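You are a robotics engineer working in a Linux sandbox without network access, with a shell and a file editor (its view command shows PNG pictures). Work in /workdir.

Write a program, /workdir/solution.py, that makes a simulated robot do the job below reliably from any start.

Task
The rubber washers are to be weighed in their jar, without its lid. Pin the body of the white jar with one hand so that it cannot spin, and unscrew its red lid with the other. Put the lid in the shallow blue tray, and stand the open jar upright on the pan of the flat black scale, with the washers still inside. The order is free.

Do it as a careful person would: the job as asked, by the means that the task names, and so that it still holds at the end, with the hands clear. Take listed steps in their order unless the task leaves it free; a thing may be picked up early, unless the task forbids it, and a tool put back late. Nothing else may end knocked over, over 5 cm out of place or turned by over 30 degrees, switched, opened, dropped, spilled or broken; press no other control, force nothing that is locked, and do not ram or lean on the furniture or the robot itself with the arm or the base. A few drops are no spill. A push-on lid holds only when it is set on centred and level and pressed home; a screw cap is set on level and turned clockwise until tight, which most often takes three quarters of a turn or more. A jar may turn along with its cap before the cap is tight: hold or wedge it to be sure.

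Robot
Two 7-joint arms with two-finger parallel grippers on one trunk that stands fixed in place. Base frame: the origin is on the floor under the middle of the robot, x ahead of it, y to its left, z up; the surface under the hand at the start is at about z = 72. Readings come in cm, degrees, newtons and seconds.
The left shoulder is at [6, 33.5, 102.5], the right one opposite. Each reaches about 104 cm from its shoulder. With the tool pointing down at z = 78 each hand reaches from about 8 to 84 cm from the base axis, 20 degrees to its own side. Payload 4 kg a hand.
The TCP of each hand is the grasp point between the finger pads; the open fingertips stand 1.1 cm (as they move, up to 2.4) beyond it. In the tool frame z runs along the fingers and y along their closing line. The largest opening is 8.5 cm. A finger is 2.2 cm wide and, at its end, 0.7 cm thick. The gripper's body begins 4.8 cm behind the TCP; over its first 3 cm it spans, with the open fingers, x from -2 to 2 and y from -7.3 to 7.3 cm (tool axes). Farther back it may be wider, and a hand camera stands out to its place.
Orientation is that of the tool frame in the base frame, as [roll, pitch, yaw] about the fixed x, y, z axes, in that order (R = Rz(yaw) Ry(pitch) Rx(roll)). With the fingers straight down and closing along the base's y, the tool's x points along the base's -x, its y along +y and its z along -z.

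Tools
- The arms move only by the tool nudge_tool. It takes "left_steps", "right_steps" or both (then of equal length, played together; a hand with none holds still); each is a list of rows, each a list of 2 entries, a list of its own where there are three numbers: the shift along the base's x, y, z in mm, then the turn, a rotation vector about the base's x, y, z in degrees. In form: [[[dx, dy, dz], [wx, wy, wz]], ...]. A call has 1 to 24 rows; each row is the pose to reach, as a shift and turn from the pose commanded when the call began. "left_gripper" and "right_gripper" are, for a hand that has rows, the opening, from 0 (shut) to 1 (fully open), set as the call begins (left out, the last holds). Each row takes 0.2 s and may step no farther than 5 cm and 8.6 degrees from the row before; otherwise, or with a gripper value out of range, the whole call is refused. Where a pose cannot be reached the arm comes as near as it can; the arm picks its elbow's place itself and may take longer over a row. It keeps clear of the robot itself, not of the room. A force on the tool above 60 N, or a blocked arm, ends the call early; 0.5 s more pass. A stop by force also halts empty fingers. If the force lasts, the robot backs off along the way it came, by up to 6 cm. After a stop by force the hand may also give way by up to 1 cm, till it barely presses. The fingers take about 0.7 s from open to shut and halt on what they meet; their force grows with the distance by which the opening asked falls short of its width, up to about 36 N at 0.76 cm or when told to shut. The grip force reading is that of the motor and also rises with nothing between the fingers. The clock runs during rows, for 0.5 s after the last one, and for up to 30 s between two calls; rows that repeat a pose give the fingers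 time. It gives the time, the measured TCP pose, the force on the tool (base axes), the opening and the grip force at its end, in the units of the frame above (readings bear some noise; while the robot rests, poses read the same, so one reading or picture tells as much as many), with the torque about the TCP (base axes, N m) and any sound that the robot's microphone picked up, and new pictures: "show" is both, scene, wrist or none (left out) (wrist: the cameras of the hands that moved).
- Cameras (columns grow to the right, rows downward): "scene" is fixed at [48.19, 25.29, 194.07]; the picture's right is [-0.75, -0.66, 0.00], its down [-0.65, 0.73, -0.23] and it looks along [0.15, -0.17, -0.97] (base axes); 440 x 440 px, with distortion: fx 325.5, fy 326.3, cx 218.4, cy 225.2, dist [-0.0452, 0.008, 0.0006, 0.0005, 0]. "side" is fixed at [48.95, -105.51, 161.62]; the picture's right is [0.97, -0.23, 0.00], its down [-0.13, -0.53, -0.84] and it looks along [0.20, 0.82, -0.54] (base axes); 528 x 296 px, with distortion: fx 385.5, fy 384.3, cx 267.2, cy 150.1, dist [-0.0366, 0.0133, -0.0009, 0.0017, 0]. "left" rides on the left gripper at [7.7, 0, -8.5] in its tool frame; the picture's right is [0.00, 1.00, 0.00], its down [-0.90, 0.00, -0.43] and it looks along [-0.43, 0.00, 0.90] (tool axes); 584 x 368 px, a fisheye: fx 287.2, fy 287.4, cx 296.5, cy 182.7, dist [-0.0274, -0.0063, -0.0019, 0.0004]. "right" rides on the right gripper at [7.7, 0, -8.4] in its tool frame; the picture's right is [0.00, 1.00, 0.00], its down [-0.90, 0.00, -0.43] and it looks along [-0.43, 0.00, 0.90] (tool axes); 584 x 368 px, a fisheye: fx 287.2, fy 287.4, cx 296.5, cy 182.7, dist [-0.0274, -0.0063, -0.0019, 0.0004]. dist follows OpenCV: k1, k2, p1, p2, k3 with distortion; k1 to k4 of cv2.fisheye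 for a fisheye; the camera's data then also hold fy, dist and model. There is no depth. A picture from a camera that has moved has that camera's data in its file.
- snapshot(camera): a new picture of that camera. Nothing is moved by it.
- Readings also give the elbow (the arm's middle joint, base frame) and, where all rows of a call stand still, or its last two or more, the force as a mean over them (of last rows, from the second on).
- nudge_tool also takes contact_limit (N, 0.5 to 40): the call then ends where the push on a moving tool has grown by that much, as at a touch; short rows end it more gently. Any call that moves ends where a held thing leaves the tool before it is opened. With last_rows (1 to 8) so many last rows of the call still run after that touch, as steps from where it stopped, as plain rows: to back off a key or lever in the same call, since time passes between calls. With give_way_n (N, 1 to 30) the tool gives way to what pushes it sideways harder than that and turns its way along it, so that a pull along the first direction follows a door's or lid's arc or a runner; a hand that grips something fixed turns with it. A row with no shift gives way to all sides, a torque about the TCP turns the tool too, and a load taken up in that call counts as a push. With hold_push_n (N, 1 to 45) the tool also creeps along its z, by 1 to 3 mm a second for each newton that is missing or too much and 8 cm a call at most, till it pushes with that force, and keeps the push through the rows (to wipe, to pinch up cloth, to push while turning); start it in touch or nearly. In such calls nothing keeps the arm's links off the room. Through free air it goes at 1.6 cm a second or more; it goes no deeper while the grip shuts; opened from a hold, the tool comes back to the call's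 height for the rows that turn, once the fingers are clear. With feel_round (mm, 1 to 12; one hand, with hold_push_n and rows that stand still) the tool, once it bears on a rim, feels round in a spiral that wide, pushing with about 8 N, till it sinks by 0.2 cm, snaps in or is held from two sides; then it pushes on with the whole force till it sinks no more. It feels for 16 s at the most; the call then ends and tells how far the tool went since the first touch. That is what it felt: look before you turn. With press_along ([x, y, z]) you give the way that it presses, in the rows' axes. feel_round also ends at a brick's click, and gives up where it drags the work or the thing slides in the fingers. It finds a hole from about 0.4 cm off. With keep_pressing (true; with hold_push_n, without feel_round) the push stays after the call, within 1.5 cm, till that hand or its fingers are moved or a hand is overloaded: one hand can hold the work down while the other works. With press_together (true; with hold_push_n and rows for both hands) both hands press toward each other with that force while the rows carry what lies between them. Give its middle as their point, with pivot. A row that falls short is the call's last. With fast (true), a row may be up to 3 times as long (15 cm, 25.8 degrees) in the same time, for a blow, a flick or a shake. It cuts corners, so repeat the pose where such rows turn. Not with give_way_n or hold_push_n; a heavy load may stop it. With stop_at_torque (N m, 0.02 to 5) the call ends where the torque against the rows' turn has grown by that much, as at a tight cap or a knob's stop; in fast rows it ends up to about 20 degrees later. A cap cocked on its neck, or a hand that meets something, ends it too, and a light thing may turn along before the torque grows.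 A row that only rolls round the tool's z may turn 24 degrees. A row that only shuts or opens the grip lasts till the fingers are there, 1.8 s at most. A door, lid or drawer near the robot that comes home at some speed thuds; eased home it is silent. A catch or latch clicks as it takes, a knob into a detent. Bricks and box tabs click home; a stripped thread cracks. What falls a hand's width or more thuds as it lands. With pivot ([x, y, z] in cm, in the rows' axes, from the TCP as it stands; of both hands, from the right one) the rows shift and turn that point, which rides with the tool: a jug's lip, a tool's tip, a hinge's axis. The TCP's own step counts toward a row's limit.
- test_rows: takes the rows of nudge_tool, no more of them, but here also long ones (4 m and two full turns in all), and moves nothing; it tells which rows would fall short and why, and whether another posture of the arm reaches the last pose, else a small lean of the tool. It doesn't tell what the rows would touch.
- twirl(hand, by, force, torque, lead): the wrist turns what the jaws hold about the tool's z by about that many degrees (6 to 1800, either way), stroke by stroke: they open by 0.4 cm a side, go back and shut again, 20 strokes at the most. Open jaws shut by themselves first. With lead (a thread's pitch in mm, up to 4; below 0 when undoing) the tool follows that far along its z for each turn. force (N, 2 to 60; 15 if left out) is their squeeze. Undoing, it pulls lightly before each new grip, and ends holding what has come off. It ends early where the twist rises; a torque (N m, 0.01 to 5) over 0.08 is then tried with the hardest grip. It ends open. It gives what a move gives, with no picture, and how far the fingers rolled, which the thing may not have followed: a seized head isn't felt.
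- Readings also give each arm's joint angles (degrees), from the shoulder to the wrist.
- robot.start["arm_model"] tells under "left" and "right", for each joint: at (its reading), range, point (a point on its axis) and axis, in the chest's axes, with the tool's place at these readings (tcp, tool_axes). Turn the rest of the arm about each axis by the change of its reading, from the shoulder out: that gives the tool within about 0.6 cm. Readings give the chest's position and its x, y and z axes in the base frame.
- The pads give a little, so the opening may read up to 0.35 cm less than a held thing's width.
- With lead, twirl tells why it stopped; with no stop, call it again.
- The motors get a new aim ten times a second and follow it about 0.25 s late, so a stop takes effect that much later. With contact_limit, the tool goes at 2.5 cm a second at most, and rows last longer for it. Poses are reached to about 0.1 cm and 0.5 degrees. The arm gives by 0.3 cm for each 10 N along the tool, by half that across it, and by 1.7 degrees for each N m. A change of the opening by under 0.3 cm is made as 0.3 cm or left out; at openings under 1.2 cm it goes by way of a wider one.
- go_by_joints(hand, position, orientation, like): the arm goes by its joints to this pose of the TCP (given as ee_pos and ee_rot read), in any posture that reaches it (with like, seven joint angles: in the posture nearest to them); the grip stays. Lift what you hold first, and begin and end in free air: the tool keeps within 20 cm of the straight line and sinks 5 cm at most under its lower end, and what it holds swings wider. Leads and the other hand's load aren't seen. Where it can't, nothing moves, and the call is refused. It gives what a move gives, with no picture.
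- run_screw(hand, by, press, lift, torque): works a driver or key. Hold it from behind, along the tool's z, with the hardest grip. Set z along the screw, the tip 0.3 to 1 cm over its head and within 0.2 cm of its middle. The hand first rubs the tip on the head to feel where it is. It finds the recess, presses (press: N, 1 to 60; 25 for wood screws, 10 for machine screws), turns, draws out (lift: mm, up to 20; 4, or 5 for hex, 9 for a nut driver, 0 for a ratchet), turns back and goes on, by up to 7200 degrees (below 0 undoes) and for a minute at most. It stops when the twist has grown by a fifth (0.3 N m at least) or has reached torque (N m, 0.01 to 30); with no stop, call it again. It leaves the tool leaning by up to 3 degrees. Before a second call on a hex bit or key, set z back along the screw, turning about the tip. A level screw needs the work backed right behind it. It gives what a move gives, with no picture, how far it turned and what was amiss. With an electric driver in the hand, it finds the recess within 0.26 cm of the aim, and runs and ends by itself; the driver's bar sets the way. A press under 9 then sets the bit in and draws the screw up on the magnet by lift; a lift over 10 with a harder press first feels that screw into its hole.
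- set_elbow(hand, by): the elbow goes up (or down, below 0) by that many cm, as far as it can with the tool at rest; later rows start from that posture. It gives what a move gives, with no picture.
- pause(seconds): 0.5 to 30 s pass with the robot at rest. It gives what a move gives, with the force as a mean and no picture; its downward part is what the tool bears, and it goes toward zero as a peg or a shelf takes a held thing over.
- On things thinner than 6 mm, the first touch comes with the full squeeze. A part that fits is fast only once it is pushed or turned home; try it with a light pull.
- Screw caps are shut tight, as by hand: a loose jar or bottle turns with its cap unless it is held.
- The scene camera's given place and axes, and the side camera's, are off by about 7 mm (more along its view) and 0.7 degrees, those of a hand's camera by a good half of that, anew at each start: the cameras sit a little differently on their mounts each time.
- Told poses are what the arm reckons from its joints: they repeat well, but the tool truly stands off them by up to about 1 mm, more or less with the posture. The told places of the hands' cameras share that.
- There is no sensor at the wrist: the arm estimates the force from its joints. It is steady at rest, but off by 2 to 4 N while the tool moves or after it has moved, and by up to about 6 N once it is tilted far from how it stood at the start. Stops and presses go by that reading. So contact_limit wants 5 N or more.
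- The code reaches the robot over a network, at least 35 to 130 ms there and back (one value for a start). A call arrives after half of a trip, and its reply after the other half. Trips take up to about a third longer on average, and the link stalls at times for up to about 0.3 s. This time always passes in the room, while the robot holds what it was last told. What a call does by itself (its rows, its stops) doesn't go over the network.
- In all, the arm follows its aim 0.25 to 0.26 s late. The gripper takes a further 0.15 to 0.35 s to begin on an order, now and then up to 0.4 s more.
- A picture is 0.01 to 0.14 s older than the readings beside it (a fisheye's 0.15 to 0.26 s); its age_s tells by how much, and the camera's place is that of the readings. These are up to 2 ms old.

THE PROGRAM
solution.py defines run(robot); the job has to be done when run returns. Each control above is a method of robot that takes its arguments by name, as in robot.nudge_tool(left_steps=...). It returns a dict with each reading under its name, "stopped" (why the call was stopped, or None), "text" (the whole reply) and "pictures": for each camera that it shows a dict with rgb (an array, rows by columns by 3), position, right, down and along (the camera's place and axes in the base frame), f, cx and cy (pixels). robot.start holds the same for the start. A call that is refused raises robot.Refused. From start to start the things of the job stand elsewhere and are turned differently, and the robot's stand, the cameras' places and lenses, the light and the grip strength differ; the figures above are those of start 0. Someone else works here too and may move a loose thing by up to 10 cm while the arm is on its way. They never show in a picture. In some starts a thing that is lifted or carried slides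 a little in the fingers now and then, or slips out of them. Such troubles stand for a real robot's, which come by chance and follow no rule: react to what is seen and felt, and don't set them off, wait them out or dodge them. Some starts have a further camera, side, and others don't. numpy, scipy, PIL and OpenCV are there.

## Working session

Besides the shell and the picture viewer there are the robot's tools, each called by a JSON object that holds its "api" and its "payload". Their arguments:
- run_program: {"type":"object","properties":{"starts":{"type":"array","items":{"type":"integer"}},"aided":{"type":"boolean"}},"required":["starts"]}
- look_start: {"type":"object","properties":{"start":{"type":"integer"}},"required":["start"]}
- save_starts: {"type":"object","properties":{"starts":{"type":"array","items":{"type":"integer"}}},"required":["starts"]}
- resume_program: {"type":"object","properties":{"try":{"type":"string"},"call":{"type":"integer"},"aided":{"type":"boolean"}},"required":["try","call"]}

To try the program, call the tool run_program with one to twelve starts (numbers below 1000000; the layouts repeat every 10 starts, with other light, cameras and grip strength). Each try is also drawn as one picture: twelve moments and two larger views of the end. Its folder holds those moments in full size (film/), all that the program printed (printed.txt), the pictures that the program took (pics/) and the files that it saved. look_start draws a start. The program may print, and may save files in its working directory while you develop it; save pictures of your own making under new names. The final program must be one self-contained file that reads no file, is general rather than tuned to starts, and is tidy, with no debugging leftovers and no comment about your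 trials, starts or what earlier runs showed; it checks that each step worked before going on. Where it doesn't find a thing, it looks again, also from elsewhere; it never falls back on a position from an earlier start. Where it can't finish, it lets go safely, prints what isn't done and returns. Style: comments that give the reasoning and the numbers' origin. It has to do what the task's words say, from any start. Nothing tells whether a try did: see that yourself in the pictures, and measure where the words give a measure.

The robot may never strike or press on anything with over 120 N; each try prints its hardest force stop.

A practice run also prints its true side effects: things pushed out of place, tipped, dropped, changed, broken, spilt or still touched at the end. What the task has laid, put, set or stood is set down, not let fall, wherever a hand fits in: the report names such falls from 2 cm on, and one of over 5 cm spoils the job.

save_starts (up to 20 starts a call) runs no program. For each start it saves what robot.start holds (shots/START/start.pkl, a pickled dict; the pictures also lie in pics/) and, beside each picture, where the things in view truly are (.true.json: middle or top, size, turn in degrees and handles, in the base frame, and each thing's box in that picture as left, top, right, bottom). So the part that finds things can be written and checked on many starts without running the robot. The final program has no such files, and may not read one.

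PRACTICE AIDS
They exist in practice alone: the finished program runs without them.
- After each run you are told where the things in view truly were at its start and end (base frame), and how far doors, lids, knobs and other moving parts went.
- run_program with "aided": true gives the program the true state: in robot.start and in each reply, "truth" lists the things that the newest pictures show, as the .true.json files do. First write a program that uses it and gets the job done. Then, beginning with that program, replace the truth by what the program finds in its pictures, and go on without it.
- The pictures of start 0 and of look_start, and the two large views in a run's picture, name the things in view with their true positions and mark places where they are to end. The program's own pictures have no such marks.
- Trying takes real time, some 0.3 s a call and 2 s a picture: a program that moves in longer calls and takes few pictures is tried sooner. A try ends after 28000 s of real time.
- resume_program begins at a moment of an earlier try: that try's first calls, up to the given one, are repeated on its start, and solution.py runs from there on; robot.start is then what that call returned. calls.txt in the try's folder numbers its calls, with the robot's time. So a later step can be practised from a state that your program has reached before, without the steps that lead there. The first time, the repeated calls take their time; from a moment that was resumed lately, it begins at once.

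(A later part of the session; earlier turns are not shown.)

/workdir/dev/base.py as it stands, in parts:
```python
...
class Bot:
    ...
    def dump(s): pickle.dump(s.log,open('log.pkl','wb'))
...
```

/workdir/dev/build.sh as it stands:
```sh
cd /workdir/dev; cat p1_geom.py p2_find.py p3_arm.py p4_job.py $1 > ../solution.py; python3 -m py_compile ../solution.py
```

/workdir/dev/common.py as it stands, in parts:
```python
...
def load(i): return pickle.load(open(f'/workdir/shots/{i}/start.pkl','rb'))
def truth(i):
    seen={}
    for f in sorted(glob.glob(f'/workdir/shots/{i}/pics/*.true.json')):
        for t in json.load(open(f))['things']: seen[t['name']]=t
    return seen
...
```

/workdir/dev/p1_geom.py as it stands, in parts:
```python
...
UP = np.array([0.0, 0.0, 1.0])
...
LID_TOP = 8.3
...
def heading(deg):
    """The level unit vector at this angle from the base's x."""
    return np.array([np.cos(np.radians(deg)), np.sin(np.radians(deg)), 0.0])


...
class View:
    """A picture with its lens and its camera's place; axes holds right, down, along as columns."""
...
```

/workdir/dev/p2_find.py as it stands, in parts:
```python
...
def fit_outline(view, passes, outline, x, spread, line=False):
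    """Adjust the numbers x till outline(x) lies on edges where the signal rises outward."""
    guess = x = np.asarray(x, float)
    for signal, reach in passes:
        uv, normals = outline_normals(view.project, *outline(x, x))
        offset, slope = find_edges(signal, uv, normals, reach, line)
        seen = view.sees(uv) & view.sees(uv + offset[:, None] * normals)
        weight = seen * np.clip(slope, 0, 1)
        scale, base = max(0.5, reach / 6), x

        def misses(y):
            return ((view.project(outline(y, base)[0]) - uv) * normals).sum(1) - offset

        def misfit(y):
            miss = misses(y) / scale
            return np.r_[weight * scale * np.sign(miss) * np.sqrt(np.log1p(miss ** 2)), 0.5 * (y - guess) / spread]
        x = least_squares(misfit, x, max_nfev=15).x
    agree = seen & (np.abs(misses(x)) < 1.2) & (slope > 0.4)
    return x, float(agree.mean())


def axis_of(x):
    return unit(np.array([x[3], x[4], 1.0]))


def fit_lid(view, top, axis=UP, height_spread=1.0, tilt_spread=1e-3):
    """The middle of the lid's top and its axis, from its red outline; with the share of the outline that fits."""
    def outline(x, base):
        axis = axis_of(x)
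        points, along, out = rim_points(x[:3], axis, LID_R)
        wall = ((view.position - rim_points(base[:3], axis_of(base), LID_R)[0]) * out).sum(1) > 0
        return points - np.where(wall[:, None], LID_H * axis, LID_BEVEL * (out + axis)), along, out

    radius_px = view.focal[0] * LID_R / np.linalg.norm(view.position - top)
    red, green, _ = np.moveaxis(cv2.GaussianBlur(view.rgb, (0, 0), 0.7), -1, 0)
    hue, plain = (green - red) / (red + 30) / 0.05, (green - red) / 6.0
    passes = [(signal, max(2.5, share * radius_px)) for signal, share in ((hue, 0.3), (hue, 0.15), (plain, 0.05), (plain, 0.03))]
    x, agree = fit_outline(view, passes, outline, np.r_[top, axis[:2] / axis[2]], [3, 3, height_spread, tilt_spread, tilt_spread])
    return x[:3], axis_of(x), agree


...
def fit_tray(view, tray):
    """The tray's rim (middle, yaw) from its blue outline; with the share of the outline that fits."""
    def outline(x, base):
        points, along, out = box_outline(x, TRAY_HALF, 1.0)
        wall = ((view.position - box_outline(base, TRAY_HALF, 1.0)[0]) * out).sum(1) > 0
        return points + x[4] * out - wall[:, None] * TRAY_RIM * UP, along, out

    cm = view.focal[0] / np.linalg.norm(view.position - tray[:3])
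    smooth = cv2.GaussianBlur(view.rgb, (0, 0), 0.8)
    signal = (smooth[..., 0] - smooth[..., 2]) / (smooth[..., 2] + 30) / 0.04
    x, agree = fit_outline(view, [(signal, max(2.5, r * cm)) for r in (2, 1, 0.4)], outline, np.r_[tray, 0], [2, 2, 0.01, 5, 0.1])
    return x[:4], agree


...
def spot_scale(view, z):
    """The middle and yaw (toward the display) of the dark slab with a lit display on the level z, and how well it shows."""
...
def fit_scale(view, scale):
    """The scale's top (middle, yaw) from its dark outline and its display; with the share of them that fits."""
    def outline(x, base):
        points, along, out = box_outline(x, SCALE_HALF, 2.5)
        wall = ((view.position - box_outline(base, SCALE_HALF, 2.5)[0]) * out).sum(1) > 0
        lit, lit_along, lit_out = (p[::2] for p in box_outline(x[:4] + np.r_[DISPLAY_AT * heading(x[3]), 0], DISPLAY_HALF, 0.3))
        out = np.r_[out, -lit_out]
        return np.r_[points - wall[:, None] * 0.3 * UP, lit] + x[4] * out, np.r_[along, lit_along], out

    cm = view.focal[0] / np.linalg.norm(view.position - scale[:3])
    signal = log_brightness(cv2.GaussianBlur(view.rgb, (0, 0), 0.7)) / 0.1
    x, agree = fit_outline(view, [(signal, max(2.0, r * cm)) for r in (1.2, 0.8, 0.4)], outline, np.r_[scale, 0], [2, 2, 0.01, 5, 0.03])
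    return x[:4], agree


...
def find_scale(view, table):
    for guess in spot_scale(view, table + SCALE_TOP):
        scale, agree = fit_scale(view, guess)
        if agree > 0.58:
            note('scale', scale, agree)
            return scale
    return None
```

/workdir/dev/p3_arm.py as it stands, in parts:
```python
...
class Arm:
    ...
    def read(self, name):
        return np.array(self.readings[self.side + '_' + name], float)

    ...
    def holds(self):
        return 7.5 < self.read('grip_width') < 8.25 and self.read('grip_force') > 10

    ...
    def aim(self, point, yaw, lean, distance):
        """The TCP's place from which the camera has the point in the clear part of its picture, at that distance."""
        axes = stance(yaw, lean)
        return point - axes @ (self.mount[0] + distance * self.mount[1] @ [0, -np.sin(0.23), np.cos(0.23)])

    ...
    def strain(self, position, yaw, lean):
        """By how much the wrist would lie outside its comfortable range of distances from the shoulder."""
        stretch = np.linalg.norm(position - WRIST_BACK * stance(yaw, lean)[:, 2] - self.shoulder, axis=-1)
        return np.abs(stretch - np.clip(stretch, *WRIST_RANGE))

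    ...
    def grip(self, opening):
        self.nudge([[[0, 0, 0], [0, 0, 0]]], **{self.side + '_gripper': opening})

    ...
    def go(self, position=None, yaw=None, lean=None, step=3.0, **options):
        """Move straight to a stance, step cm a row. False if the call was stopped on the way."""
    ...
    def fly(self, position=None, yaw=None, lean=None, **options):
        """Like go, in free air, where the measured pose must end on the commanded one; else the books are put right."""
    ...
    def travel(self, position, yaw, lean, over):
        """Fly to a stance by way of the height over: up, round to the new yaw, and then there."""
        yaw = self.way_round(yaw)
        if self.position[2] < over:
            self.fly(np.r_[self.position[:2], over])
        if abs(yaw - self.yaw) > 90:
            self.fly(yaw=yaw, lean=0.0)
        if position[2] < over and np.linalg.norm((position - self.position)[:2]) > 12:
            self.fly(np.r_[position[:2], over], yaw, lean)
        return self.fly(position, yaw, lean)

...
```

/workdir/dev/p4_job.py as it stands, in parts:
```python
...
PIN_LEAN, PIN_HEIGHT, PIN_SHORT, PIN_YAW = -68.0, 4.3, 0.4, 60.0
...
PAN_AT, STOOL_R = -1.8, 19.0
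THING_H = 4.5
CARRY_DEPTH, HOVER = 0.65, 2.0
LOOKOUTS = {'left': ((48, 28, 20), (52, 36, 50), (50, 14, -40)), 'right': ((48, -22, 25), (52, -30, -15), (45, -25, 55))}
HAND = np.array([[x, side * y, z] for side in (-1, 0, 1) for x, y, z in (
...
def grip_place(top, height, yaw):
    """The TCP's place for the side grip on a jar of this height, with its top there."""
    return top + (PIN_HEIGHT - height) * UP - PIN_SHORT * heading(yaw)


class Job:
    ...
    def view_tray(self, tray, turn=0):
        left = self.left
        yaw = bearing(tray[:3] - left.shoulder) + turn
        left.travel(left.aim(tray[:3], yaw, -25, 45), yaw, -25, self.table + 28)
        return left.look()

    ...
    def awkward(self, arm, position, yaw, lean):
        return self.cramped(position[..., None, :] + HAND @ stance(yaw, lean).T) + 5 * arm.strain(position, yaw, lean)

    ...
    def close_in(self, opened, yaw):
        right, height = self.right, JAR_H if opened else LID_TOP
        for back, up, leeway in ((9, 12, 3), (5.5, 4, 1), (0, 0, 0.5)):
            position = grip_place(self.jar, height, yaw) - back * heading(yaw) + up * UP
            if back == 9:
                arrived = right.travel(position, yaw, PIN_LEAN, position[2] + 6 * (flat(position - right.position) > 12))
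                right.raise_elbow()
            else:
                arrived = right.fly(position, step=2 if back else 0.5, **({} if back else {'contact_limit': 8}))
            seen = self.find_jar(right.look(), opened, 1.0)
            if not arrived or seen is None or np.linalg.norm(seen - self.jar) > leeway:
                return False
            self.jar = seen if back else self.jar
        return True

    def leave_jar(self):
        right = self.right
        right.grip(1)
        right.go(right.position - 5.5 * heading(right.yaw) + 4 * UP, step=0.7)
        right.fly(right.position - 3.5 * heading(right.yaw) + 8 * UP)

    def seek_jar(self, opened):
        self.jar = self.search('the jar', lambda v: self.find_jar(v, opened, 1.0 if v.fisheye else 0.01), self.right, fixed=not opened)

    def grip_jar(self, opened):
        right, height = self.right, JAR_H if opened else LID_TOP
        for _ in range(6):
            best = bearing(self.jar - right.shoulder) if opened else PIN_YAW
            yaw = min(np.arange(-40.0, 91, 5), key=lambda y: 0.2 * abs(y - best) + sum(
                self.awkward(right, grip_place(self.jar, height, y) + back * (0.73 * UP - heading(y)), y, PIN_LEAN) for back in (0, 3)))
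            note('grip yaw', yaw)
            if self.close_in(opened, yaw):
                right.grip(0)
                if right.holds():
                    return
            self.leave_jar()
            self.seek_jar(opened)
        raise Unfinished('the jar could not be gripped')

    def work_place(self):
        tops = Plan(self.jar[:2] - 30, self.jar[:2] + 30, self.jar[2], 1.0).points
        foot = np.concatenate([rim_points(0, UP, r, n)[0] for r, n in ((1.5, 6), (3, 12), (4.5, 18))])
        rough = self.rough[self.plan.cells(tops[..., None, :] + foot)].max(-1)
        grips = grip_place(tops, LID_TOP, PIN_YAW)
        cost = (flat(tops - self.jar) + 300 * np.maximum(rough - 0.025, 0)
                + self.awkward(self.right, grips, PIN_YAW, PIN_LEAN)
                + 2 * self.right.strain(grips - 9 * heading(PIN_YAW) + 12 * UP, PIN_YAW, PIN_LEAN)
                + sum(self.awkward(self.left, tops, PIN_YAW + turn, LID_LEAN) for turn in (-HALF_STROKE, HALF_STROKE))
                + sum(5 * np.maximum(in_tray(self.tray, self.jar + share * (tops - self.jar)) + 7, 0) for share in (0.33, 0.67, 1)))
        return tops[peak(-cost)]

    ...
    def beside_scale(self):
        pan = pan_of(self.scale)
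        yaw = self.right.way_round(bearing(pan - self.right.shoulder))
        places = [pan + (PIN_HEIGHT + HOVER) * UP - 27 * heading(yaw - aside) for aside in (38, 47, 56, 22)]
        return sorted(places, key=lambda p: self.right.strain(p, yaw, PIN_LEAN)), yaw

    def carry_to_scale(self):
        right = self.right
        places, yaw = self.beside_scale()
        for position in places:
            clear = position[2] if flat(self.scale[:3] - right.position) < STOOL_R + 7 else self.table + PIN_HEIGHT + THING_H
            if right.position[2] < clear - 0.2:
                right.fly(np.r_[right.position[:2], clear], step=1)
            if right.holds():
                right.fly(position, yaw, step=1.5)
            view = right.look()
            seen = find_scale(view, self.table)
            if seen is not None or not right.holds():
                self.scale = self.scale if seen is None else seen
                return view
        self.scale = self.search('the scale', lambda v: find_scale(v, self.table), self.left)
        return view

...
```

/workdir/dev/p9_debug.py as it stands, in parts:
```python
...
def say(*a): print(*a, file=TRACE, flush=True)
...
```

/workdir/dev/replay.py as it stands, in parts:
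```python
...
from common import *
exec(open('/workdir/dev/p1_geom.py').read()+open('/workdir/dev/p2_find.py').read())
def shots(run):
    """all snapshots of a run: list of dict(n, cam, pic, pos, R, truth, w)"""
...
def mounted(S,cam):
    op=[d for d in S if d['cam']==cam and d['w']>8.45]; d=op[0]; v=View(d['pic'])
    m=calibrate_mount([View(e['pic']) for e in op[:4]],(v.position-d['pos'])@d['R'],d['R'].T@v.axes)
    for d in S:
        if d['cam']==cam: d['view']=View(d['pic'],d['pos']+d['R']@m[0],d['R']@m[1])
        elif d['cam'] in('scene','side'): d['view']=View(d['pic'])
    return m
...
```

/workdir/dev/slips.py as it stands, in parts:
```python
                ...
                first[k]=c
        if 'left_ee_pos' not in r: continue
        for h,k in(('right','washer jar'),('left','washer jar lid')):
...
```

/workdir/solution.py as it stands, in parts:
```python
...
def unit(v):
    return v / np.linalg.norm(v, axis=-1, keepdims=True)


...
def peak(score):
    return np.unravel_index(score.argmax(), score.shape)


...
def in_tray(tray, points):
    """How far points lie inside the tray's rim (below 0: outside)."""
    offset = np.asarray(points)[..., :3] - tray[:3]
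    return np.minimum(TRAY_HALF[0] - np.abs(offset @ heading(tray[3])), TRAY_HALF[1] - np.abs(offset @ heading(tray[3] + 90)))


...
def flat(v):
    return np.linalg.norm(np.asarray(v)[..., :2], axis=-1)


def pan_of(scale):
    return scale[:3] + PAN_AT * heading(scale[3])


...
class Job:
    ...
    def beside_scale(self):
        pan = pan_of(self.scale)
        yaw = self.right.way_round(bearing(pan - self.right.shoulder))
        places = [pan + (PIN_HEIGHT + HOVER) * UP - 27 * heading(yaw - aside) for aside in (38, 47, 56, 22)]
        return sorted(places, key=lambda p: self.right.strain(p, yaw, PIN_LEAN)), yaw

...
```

View /workdir/view/s.png

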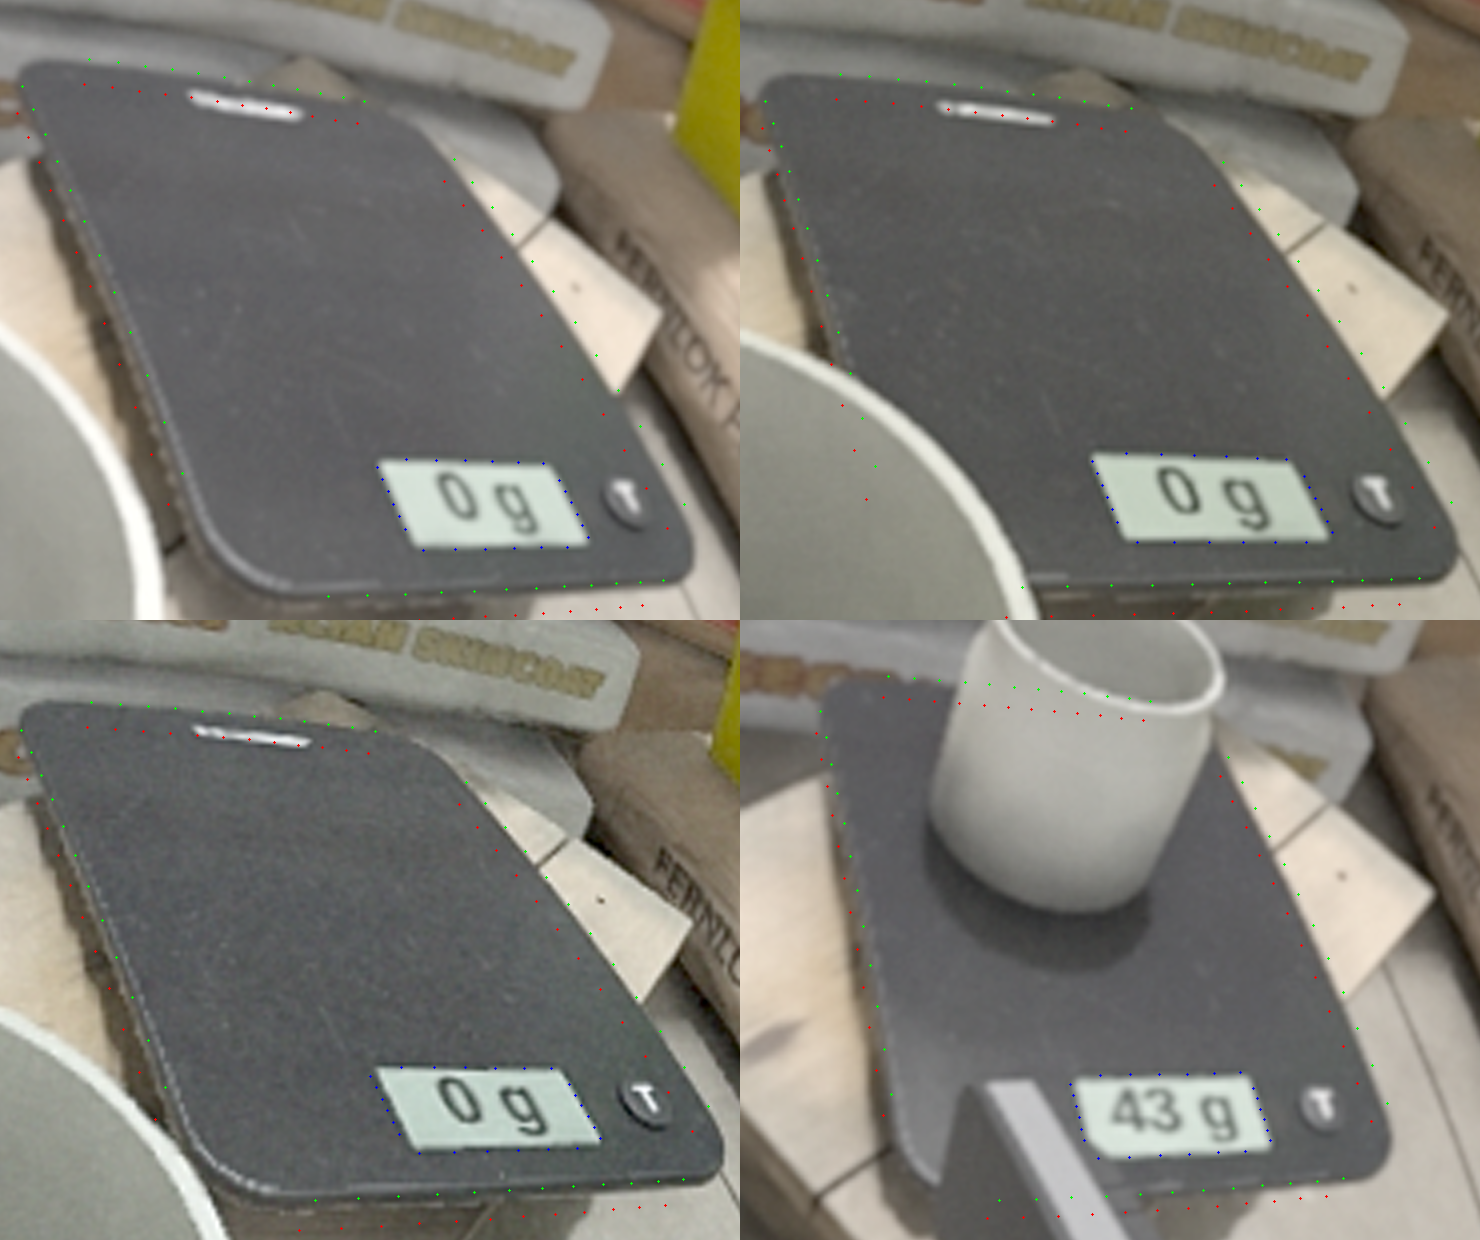

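```bash
cd /workdir/dev; cat > t_scale.py <<'E'
from replay import *
from multiprocessing import Pool
import os
def cands(v,pan,tag):
    out=[]
    for g in spot_scale(v,83.9):
        x,a=fit_scale(v,g); e=np.linalg.norm((x[:3]-1.8*heading(x[3])-pan)[:2]); out.append((tag,e,a))
    return out
def one(run):
    o=[]
    if isinstance(run,int):
        s=load(run); pan=np.array(truth(run)['kitchen scale pan']['top'])
        for c in s['pictures']: o+=cands(View(s['pictures'][c]),pan,'fixed' if c in('scene','side') else 'start')
        return o
    S=shots(run); mounted(S,'right'); mounted(S,'left'); pan=np.array(S[-1]['truth']['kitchen scale pan']['top'])
    for d in S:
        if d['cam']=='right' and d['n']>60: o+=cands(d['view'],pan,'hand')
    return o
if __name__=='__main__':
    runs=[r for r in sorted(os.listdir('/workdir/runs')) if r[:3] in('013','014')]+list(range(40))
    R=sum(Pool(8).map(one,runs),[])
    for tag in('hand','start','fixed'):
        good=sorted(round(a,2) for t,e,a in R if t==tag and e<(1.5 if tag=='hand' else 3.5) and a>.35); bad=sorted((round(a,2),round(e,1)) for t,e,a in R if t==tag and e>=(1.5 if tag=='hand' else 3.5))
        print(tag,'good',len(good),good[:25],'bad',[(float(a),float(e)) for a,e in bad[-10:]])
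E
time python3 t_scale.py
```

```text
hand good 38 [0.41, 0.53, 0.57, 0.58, 0.58, 0.58, 0.59, 0.59, 0.59, 0.6, 0.6, 0.6, 0.6, 0.6, 0.6, 0.6, 0.6, 0.6, 0.62, 0.62, 0.63, 0.63, 0.64, 0.65, 0.65] bad [(0.38, 103.0), (0.39, 78.5), (0.39, 98.1), (0.4, 82.8), (0.4, 82.8), (0.42, 110.0), (0.43, 3.0), (0.44, 99.6), (0.47, 3.1), (0.47, 4.4)]
start good 52 [0.36, 0.42, 0.44, 0.47, 0.49, 0.49, 0.51, 0.51, 0.53, 0.56, 0.57, 0.58, 0.58, 0.58, 0.58, 0.58, 0.58, 0.6, 0.6, 0.61, 0.61, 0.61, 0.61, 0.62, 0.62] bad [(0.38, 89.4), (0.39, 21.7), (0.39, 83.4), (0.4, 16.1), (0.4, 21.3), (0.4, 25.4), (0.42, 19.2), (0.43, 25.9), (0.44, 29.3), (0.47, 19.2)]
fixed good 98 [0.35, 0.37, 0.37, 0.38, 0.38, 0.38, 0.39, 0.4, 0.42, 0.42, 0.44, 0.47, 0.47, 0.48, 0.49, 0.49, 0.49, 0.52, 0.52, 0.53, 0.58, 0.59, 0.62, 0.62, 0.65] bad [(0.49, 5.7), (0.49, 6.1), (0.49, 24.4), (0.49, 24.6), (0.5, 3.7), (0.51, 4.8), (0.53, 4.0), (0.54, 4.3), (0.55, 4.1), (0.59, 4.5)]
real	4m42.180s
user	7m0.705s
sys	0m3.870s
```

```bash
cd /workdir/dev; nproc; python3 - <<'E'
s=open('p2_find.py').read()
s=s.replace("    return x, float(agree.mean())\n","    return x, agree\n")
s=s.replace("return x[:3], axis_of(x), agree\n","return x[:3], axis_of(x), agree.mean()\n")
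s=s.replace("[2, 2, 0.01, 5, 0.1])\n    return x[:4], agree\n","[2, 2, 0.01, 5, 0.1])\n    return x[:4], agree.mean()\n")
s=s.replace("[2, 2, 0.01, 5, 0.03])\n    return x[:4], agree\n","[2, 2, 0.01, 5, 0.03])\n    return x[:4], agree[:96].mean(), agree[96:].mean()\n")
open('p2_find.py','w').write(s)
s=open('t_scale.py').read()
s=s.replace("x,a=fit_scale(v,g)","x,a,b=fit_scale(v,g)").replace("out.append((tag,e,a))","out.append((tag,e,a,b))")
s=s[:s.index("    for tag in(")]+"    pickle.dump(R,open('scale_c.pkl','wb'))\n"
open('t_scale.py','w').write(s)
E
OMP_NUM_THREADS=1 OPENBLAS_NUM_THREADS=1 python3 t_scale.py; python3 - <<'E'
import pickle
R=pickle.load(open('/workdir/dev/scale_c.pkl','rb'))
for tag in('hand','start','fixed'):
    lim=1.5 if tag=='hand' else 3.5
    print(tag,'good',' '.join(f'{a:.2f}/{b:.2f}' for t,e,a,b in sorted(R,key=lambda r:r[2]+r[3]) if t==tag and e<lim and a+b>.6)[:420])
    print(tag,'bad',' '.join(f'{a:.2f}/{b:.2f}@{e:.0f}' for t,e,a,b in sorted(R,key=lambda r:-r[2]-r[3]) if t==tag and e>=lim)[:300])
E
```

```text
2
hand good 0.21/0.46 0.31/0.40 0.48/0.27 0.58/0.56 0.30/1.00 0.40/0.92 0.41/0.94 0.36/1.00 0.39/1.00 0.39/1.00 0.39/1.00 0.40/1.00 0.40/1.00 0.40/1.00 0.50/0.90 0.47/0.94 0.41/1.00 0.41/1.00 0.41/1.00 0.41/1.00 0.41/1.00 0.41/1.00 0.43/1.00 0.52/0.92 0.45/1.00 0.49/0.96 0.46/1.00 0.52/0.94 0.52/0.94 0.73/0.75 0.49/1.00 0.54/0.96 0.50/1.00 0.58/1.00 0.68/1.00 0.70/1.00 0.71/1.00 0.71/1.00 0.72/1.00 0.77/1.00
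hand bad 0.22/0.73@98 0.20/0.73@96 0.43/0.48@100 0.50/0.40@4 0.39/0.50@110 0.25/0.62@103 0.34/0.50@83 0.34/0.50@83 0.46/0.38@3 0.33/0.50@79 0.32/0.50@83 0.32/0.50@83 0.32/0.50@83 0.32/0.50@83 0.32/0.50@83 0.32/0.50@83 0.32/0.50@83 0.31/0.50@83 0.61/0.19@3 0.34/0.46@91 0.30/0.50@83 0.30/0.50@83 0.29/0.50@86 0
start good 0.34/0.27 0.35/0.27 0.38/0.33 0.23/0.50 0.26/0.75 0.29/0.75 0.42/0.62 0.33/0.75 0.39/0.75 0.32/0.81 0.27/1.00 0.32/0.96 0.34/1.00 0.35/1.00 0.36/1.00 0.36/1.00 0.36/1.00 0.36/1.00 0.38/1.00 0.48/0.90 0.38/1.00 0.40/1.00 0.66/0.75 0.41/1.00 0.42/1.00 0.42/1.00 0.42/1.00 0.42/1.00 0.43/1.00 0.43/1.00 0.44/1.00 0.44/1.00 0.45/1.00 0.45/1.00 0.45/1.00 0.46/1.00 0.46/1.00 0.49/1.00 0.50/1.00 0.50/1.00 0.50/1.00 0.51/1.00 
start bad 0.27/0.75@26 0.11/0.88@86 0.16/0.81@79 0.28/0.69@19 0.22/0.75@25 0.10/0.85@84 0.07/0.88@82 0.21/0.73@23 0.24/0.69@22 0.47/0.46@19 0.14/0.79@83 0.10/0.81@82 0.24/0.67@21 0.07/0.83@80 0.26/0.62@80 0.27/0.60@89 0.12/0.75@23 0.18/0.69@19 0.14/0.73@97 0.26/0.60@34 0.46/0.40@29 0.10/0.75@78 0.26/0.58@90 0
fixed good 0.15/0.50 0.36/0.29 0.44/0.23 0.52/0.23 0.36/0.40 0.25/0.56 0.40/0.42 0.57/0.25 0.28/0.54 0.30/0.54 0.16/0.69 0.29/0.56 0.68/0.21 0.44/0.46 0.52/0.40 0.54/0.40 0.50/0.46 0.46/0.50 0.51/0.46 0.18/0.81 0.27/0.73 0.54/0.48 0.70/0.38 0.56/0.60 0.29/1.00 0.43/1.00 0.44/1.00 0.47/1.00 0.47/1.00 0.48/1.00 0.48/1.00 0.50/1.00 0.52/1.00 0.75/0.77 0.52/1.00 0.53/1.00 0.54/1.00 0.54/1.00 0.54/1.00 0.56/1.00 0.56/1.00 0.56/1.00 
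fixed bad 0.32/0.96@4 0.61/0.54@4 0.38/0.69@37 0.09/0.96@118 0.58/0.46@4 0.61/0.42@4 0.38/0.65@100 0.44/0.58@6 0.47/0.54@25 0.47/0.54@6 0.52/0.46@4 0.25/0.73@26 0.31/0.67@64 0.36/0.60@107 0.26/0.71@66 0.50/0.46@24 0.32/0.62@51 0.23/0.71@4 0.29/0.65@62 0.44/0.50@65 0.23/0.71@46 0.34/0.58@43 0.28/0.65@4 0.50/0.
```

```bash
cd /workdir/dev; python3 - <<'E'
def edit(f,pairs):
    s=open(f).read()
    for a,b in pairs:
        assert s.count(a)==1,a
        s=s.replace(a,b)
    open(f,'w').write(s)
edit('p2_find.py',[("return x[:4], agree[:96].mean(), agree[96:].mean()","return x[:4], (agree[:96].mean() + agree[96:].mean()) / 2"),("if agree > 0.58:","if agree > 0.6:")])
edit('p3_arm.py',[("        if abs(yaw - self.yaw) > 90:\n","        if abs(yaw - self.yaw) > 90 and min(lean, self.lean) < -40:\n")])
edit('p4_job.py',[
("left.travel(left.aim(tray[:3], yaw, -25, 45), yaw, -25, self.table + 28)","left.travel(left.aim(tray[:3], yaw, -25, 45), yaw, -25, self.table + 20)"),
("THING_H = 4.5\n","THING_H = 4.5\nSTAND_OFFS = ((9, 12), (5.5, 4), (0, 0))\n"),
("        for back, up, leeway in ((9, 12, 3), (5.5, 4, 1), (0, 0, 0.5)):\n","        for (back, up), leeway in zip(STAND_OFFS, (3, 1, 0.5)):\n"),
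("""        right.grip(1)
        right.go(right.position - 5.5 * heading(right.yaw) + 4 * UP, step=0.7)
        right.fly(right.position - 3.5 * heading(right.yaw) + 8 * UP)
""","""        right.grip(1)
        start, away = right.position, -heading(right.yaw)
        if right.strain(start + np.dot(STAND_OFFS[0], [away, UP]), right.yaw, right.lean) > 2:
            away = 0 * away
        right.go(start + np.dot(STAND_OFFS[1], [away, UP]), step=0.7)
        right.fly(start + np.dot(STAND_OFFS[0], [away, UP]))

    def awkward_grip(self, grips, yaw):
        return sum(self.awkward(self.right, grips - back * heading(yaw) + up * UP, yaw, PIN_LEAN) for back, up in STAND_OFFS)
"""),
("""            yaw = min(np.arange(-40.0, 91, 5), key=lambda y: 0.2 * abs(y - best) + sum(
                self.awkward(right, grip_place(self.jar, height, y) + back * (0.73 * UP - heading(y)), y, PIN_LEAN) for back in (0, 3)))
""","""            yaw = min(np.arange(-40.0, 101, 5), key=lambda y: 0.2 * abs(y - best) + self.awkward_grip(grip_place(self.jar, height, y), y))
"""),
("""        grips = grip_place(tops, LID_TOP, PIN_YAW)
""",""),
("""                + self.awkward(self.right, grips, PIN_YAW, PIN_LEAN)
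                + 2 * self.right.strain(grips - 9 * heading(PIN_YAW) + 12 * UP, PIN_YAW, PIN_LEAN)
""","""                + self.awkward_grip(grip_place(tops, LID_TOP, PIN_YAW), PIN_YAW)
"""),
("""            if right.position[2] < clear - 0.2:
                right.fly(np.r_[right.position[:2], clear], step=1)
            if right.holds():
                right.fly(position, yaw, step=1.5)
""","""            clear = max(clear, right.position[2])
            for point, turned in ((np.r_[right.position[:2], clear], None), (np.r_[position[:2], clear], yaw), (position, yaw)):
                if right.holds() and np.linalg.norm(point - right.position) > 0.2:
                    right.fly(point, turned, step=1.5)
"""),
("for aside in (38, 47, 56, 22)]","for aside in (42, 52, 62, 32)]"),
])
E
sh build.sh p9_debug.py; grep -n "def carry_to_scale" -A18 p4_job.py
```

```text
311:    def carry_to_scale(self):
312-        right = self.right
313-        places, yaw = self.beside_scale()
314-        for position in places:
315-            clear = position[2] if flat(self.scale[:3] - right.position) < STOOL_R + 7 else self.table + PIN_HEIGHT + THING_H
316-            clear = max(clear, right.position[2])
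317-            for point, turned in ((np.r_[right.position[:2], clear], None), (np.r_[position[:2], clear], yaw), (position, yaw)):
318-                if right.holds() and np.linalg.norm(point - right.position) > 0.2:
319-                    right.fly(point, turned, step=1.5)
320-            view = right.look()
321-            seen = find_scale(view, self.table)
322-            if seen is not None or not right.holds():
323-                self.scale = self.scale if seen is None else seen
324-                return view
325-        self.scale = self.search('the scale', lambda v: find_scale(v, self.table), self.left)
326-        return view
327-
328-    def stand_jar(self):
329-        right = self.right
```

{"api": "run_program", "payload": {"starts": [9,19], "aided": true}}

```text
start 9: the program ran to its end; ended at 185 s after 119 calls; force stops 0; side effects: none; picture: runs/015_start9/film.png
truly, at the start (base frame, cm): washer jar middle [64.0, 0.0, 76.0], turned -70.0 degrees; washer jar lid middle [64.0, 0.0, 79.5], turned -70.0 degrees; stock tray middle [70.9, 28.6, 73.7], turned 85.0 degrees; kitchen scale pan top [80.8, -31.0, 83.8], turned -90.0 degrees; kitchen scale tare button middle [70.4, -36.5, 83.9], slid to -0.0 (shut 0.0, open 0.2); brass tap middle [49.3, -20.2, 73.4], turned -91.0 degrees; brass tap handle middle [53.4, -20.1, 73.0], turned to 0.0 degrees (shut 0.0, open 90.0); kitchen scale middle [79.0, -31.0, 82.9], turned -90.0 degrees; round-knob tap handle middle [62.9, 14.2, 73.7], turned to 0.0 degrees (shut 0.0, open 90.0); round-knob tap middle [63.7, 18.4, 73.7], turned 167.0 degrees; ball valve handle middle [64.4, 25.1, 73.3], turned to 0.0 degrees (shut 0.0, open 90.0); ball valve middle [64.6, 28.1,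 74.1], turned 176.0 degrees; wooden footstool middle [80.8, -31.5, 77.0], turned -55.0 degrees
truly, at the end (base frame, cm): washer jar middle [80.6, -30.4, 87.8], turned -123.0 degrees; washer jar lid middle [67.4, 38.9, 73.1], turned -126.0 degrees; stock tray middle [70.9, 28.6, 73.7], turned 85.0 degrees; kitchen scale pan top [80.8, -31.0, 83.8], turned -90.0 degrees; brass tap handle middle [53.4, -20.1, 73.0], turned to 0.0 degrees (shut 0.0, open 90.0); brass tap middle [49.3, -20.2, 73.4], turned -91.0 degrees; kitchen scale tare button middle [70.4, -36.5, 83.9], slid to -0.0 (shut 0.0, open 0.2); kitchen scale middle [79.0, -31.0, 82.9], turned -90.0 degrees; rubber washer middle [79.6, -31.9, 84.3], turned -123.0 degrees; rubber washer middle [82.1, -31.4, 84.3], turned -123.0 degrees; wooden footstool middle [80.8, -31.5, 77.0], turned -55.0 degrees; ball valve middle [64.6, 28.1, 74.1], turned 176.0 degrees; ball valve handle middle [64.4, 25.1, 73.3], turned to -0.0 degrees (shut 0.0, open 90.0); round-knob tap handle middle [62.9, 14.2, 73.7], turned to 0.0 degrees (shut 0.0, open 90.0); white cement pack middle [88.8, -10.5, 75.0]; round-knob tap middle [63.7, 18.4, 73.7], turned 167.0 degrees
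truly, parts that move: kitchen scale tare button slides from 0 (shut) to 2 (open) mm: -0 at the start, -0 to -0 on the way, -0 at the end; brass tap handle turns from 0 (shut) to 90 (open) degrees: 0 at the start, 0 to 0 on the way, 0 at the end; round-knob tap handle turns from 0 (shut) to 90 (open) degrees: 0 at the start, 0 to 0 on the way, 0 at the end; ball valve handle turns from 0 (shut) to 90 (open) degrees: 0 at the start, 0 to 0 on the way, -0 at the end; black-lever tap handle turns from 0 (shut) to 90 (open) degrees: 0 at the start, 0 to 0 on the way, 0 at the end; tee-handled tap handle turns from 0 (shut) to 90 (open) degrees: 0 at the start, 0 to 0 on the way, 0 at the end
The lid lies in the tray, and the open jar stands on the scale.

start 19: the program ran to its end; ended at 181 s after 119 calls; force stops 0; side effects: none; picture: runs/015_start19/film.png
truly, at the start (base frame, cm): washer jar middle [64.0, 0.0, 76.0], turned -70.0 degrees; washer jar lid middle [64.0, 0.0, 79.5], turned -70.0 degrees; stock tray middle [70.9, 28.6, 73.7], turned 85.0 degrees; kitchen scale pan top [80.8, -31.0, 83.8], turned -90.0 degrees; brass tap middle [49.3, -20.2, 73.4], turned -91.0 degrees; brass tap handle middle [53.4, -20.1, 73.0], turned to 0.0 degrees (shut 0.0, open 90.0); kitchen scale tare button middle [70.4, -36.5, 83.9], slid to -0.0 (shut 0.0, open 0.2); round-knob tap handle middle [62.9, 14.2, 73.7], turned to 0.0 degrees (shut 0.0, open 90.0); round-knob tap middle [63.7, 18.4, 73.7], turned 167.0 degrees
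truly, at the end (base frame, cm): washer jar middle [80.5, -30.3, 87.8], turned -128.0 degrees; washer jar lid middle [67.4, 38.5, 73.1], turned -140.0 degrees; stock tray middle [70.9, 28.6, 73.7], turned 85.0 degrees; kitchen scale pan top [80.8, -31.0, 83.8], turned -90.0 degrees; brass tap handle middle [53.4, -20.1, 73.0], turned to 0.0 degrees (shut 0.0, open 90.0); brass tap middle [49.3, -20.2, 73.4], turned -91.0 degrees; kitchen scale tare button middle [70.4, -36.5, 83.9], slid to -0.0 (shut 0.0, open 0.2); kitchen scale middle [79.0, -31.0, 82.9], turned -90.0 degrees; rubber washer middle [79.4, -31.7, 84.3], turned -128.0 degrees; rubber washer middle [81.9, -31.3, 84.3], turned -128.0 degrees; wooden footstool middle [80.8, -31.5, 77.0], turned -55.0 degrees; ball valve middle [64.6, 28.1, 74.1], turned 176.0 degrees; ball valve handle middle [64.4, 25.1, 73.3], turned to 0.0 degrees (shut 0.0, open 90.0); round-knob tap handle middle [62.9, 14.2, 73.7], turned to 0.0 degrees (shut 0.0, open 90.0); white cement pack middle [88.8, -10.5, 75.0]; round-knob tap middle [63.7, 18.4, 73.7], turned 167.0 degrees
truly, parts that move: brass tap handle turns from 0 (shut) to 90 (open) degrees: 0 at the start, 0 to 0 on the way, 0 at the end; kitchen scale tare button slides from 0 (shut) to 2 (open) mm: -0 at the start, -0 to -0 on the way, -0 at the end; round-knob tap handle turns from 0 (shut) to 90 (open) degrees: 0 at the start, 0 to 0 on the way, 0 at the end; ball valve handle turns from 0 (shut) to 90 (open) degrees: 0 at the start, 0 to 0 on the way, 0 at the end; black-lever tap handle turns from 0 (shut) to 90 (open) degrees: 0 at the start, 0 to 0 on the way, 0 at the end; tee-handled tap handle turns from 0 (shut) to 90 (open) degrees: 0 at the start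, 0 to 0 on the way, 0 at the end
The lid lies in the tray, and the open jar stands on the scale.
```

```bash
cd /workdir/dev; cat > p8_hooks.py <<'E'

def hooks(job, plan):
    left, right = job.left, job.right
    def once(name, before):
        old = getattr(job, name); state = []
        def new(*a, **k):
            if not state and before(*a, **k) is not False: state.append(1)
            return old(*a, **k)
        setattr(job, name, new)
    for kind, arg in plan:
        say('  # HOOK', kind, arg)
        if kind == 'rim':
            def f(arg=arg):
                P = job.floor.points; d = np.abs(in_tray(job.tray, P) - arg) * 20 + flat(P - left.position)
                left.fly(np.r_[P[peak(-d)][:2], 79.8], step=2); left.grip(1)
            once('lay_lid', f)
        if kind == 'taps':
            def f(arg=arg):
                P = job.floor.points; d = 50 * (job.room > 0) + 50 * (in_tray(job.tray, P) < arg) + flat(P - left.position)
                left.fly(np.r_[P[peak(-d)][:2], 79.8], step=2); left.grip(1)
            once('lay_lid', f)
        if kind == 'mouth':
            old = job.lid_gives; st = []
            def g(lift, arg=arg, old=old, st=st):
                r = old(lift)
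                if lift > 1 and r and not st:
                    st.append(1); left.go(left.position + arg * heading(60), step=1); left.grip(1)
                return r
            job.lid_gives = g
        if kind == 'jar':
            def f(arg=arg):
                places, yaw = job.beside_scale(); share, z = arg; p0, y0 = right.position, right.yaw
                right.fly(np.r_[p0[:2], 80.8], step=1.5)
                q = p0 + min(share, 1) * (places[0] - p0)
                right.fly(np.r_[q[:2], 80.8], y0 + min(share, 1) * (yaw - y0), step=1.5)
                if z > 80.9: right.fly(np.r_[q[:2], z], step=1.5)
                if share > 1:
                    q = q + (share - 1) * (pan_of(job.scale) - q); right.fly(np.r_[q[:2], z], step=1.5)
                d = pan_of(job.scale) - right.position if share >= 1 else places[0] - p0; d[2] = 0
                right.go(right.position + 4.5 * unit(d), step=1.5, right_gripper=1)
            once('carry_to_scale', f)
        if kind == 'stalejar':
            def f(*a, arg=arg): job.jar = job.jar + np.r_[arg, 0]
            once('grip_jar', f)
        if kind == 'staletray':
            def f(arg=arg):
                job.tray = job.tray + np.r_[arg, 0, 0]; job.floor.points = job.floor.points + np.r_[arg, 0]; job.floor.low = job.floor.low + arg
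            once('lay_lid', f)
        if kind == 'stalescale':
            old = job.carry_to_scale; st = []
            def g(arg=arg, old=old, st=st):
                r = old()
                if not st: st.append(1); job.scale = job.scale + np.r_[arg, 0, 0]
                return r
            job.carry_to_scale = g
_do = Job.do
def do(self):
    hooks(self, HOOKS.get(tuple(self.robot.start['left_ee_pos']), [])); _do(self)
Job.do = do
E
cat > hook.py <<'E'
import sys,os
from common import load
H=eval(sys.argv[1]); open('p8_set.py','w').write('HOOKS='+repr({tuple(load(k)['left_ee_pos']):v for k,v in H.items()})+'\n')
os.system('sh build.sh "p9_debug.py p8_hooks.py p8_set.py"')
E
python3 hook.py "{20:[('rim',-1.5),('jar',(0.4,80.8))],21:[('rim',1.5),('jar',(1,80.8))],22:[('taps',6),('jar',(1,88))],23:[('mouth',2.5),('jar',(1.6,90.2))],24:[('mouth',0.7),('stalejar',(6,-7)),('staletray',(5,-8))],25:[('rim',-7),('stalescale',(-2,4))]}"; tail -1 ../solution.py
```

```text
HOOKS={(43.21, 15.69, 108.07): [('rim', -1.5), ('jar', (0.4, 80.8))], (40.53, 21.79, 110.99): [('rim', 1.5), ('jar', (1, 80.8))], (43.81, 14.01, 111.24): [('taps', 6), ('jar', (1, 88))], (42.89, 16.57, 108.15): [('mouth', 2.5), ('jar', (1.6, 90.2))], (43.14, 15.94, 106.84): [('mouth', 0.7), ('stalejar', (6, -7)), ('staletray', (5, -8))], (47.34, 26.62, 103.44): [('rim', -7), ('stalescale', (-2, 4))]}
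```

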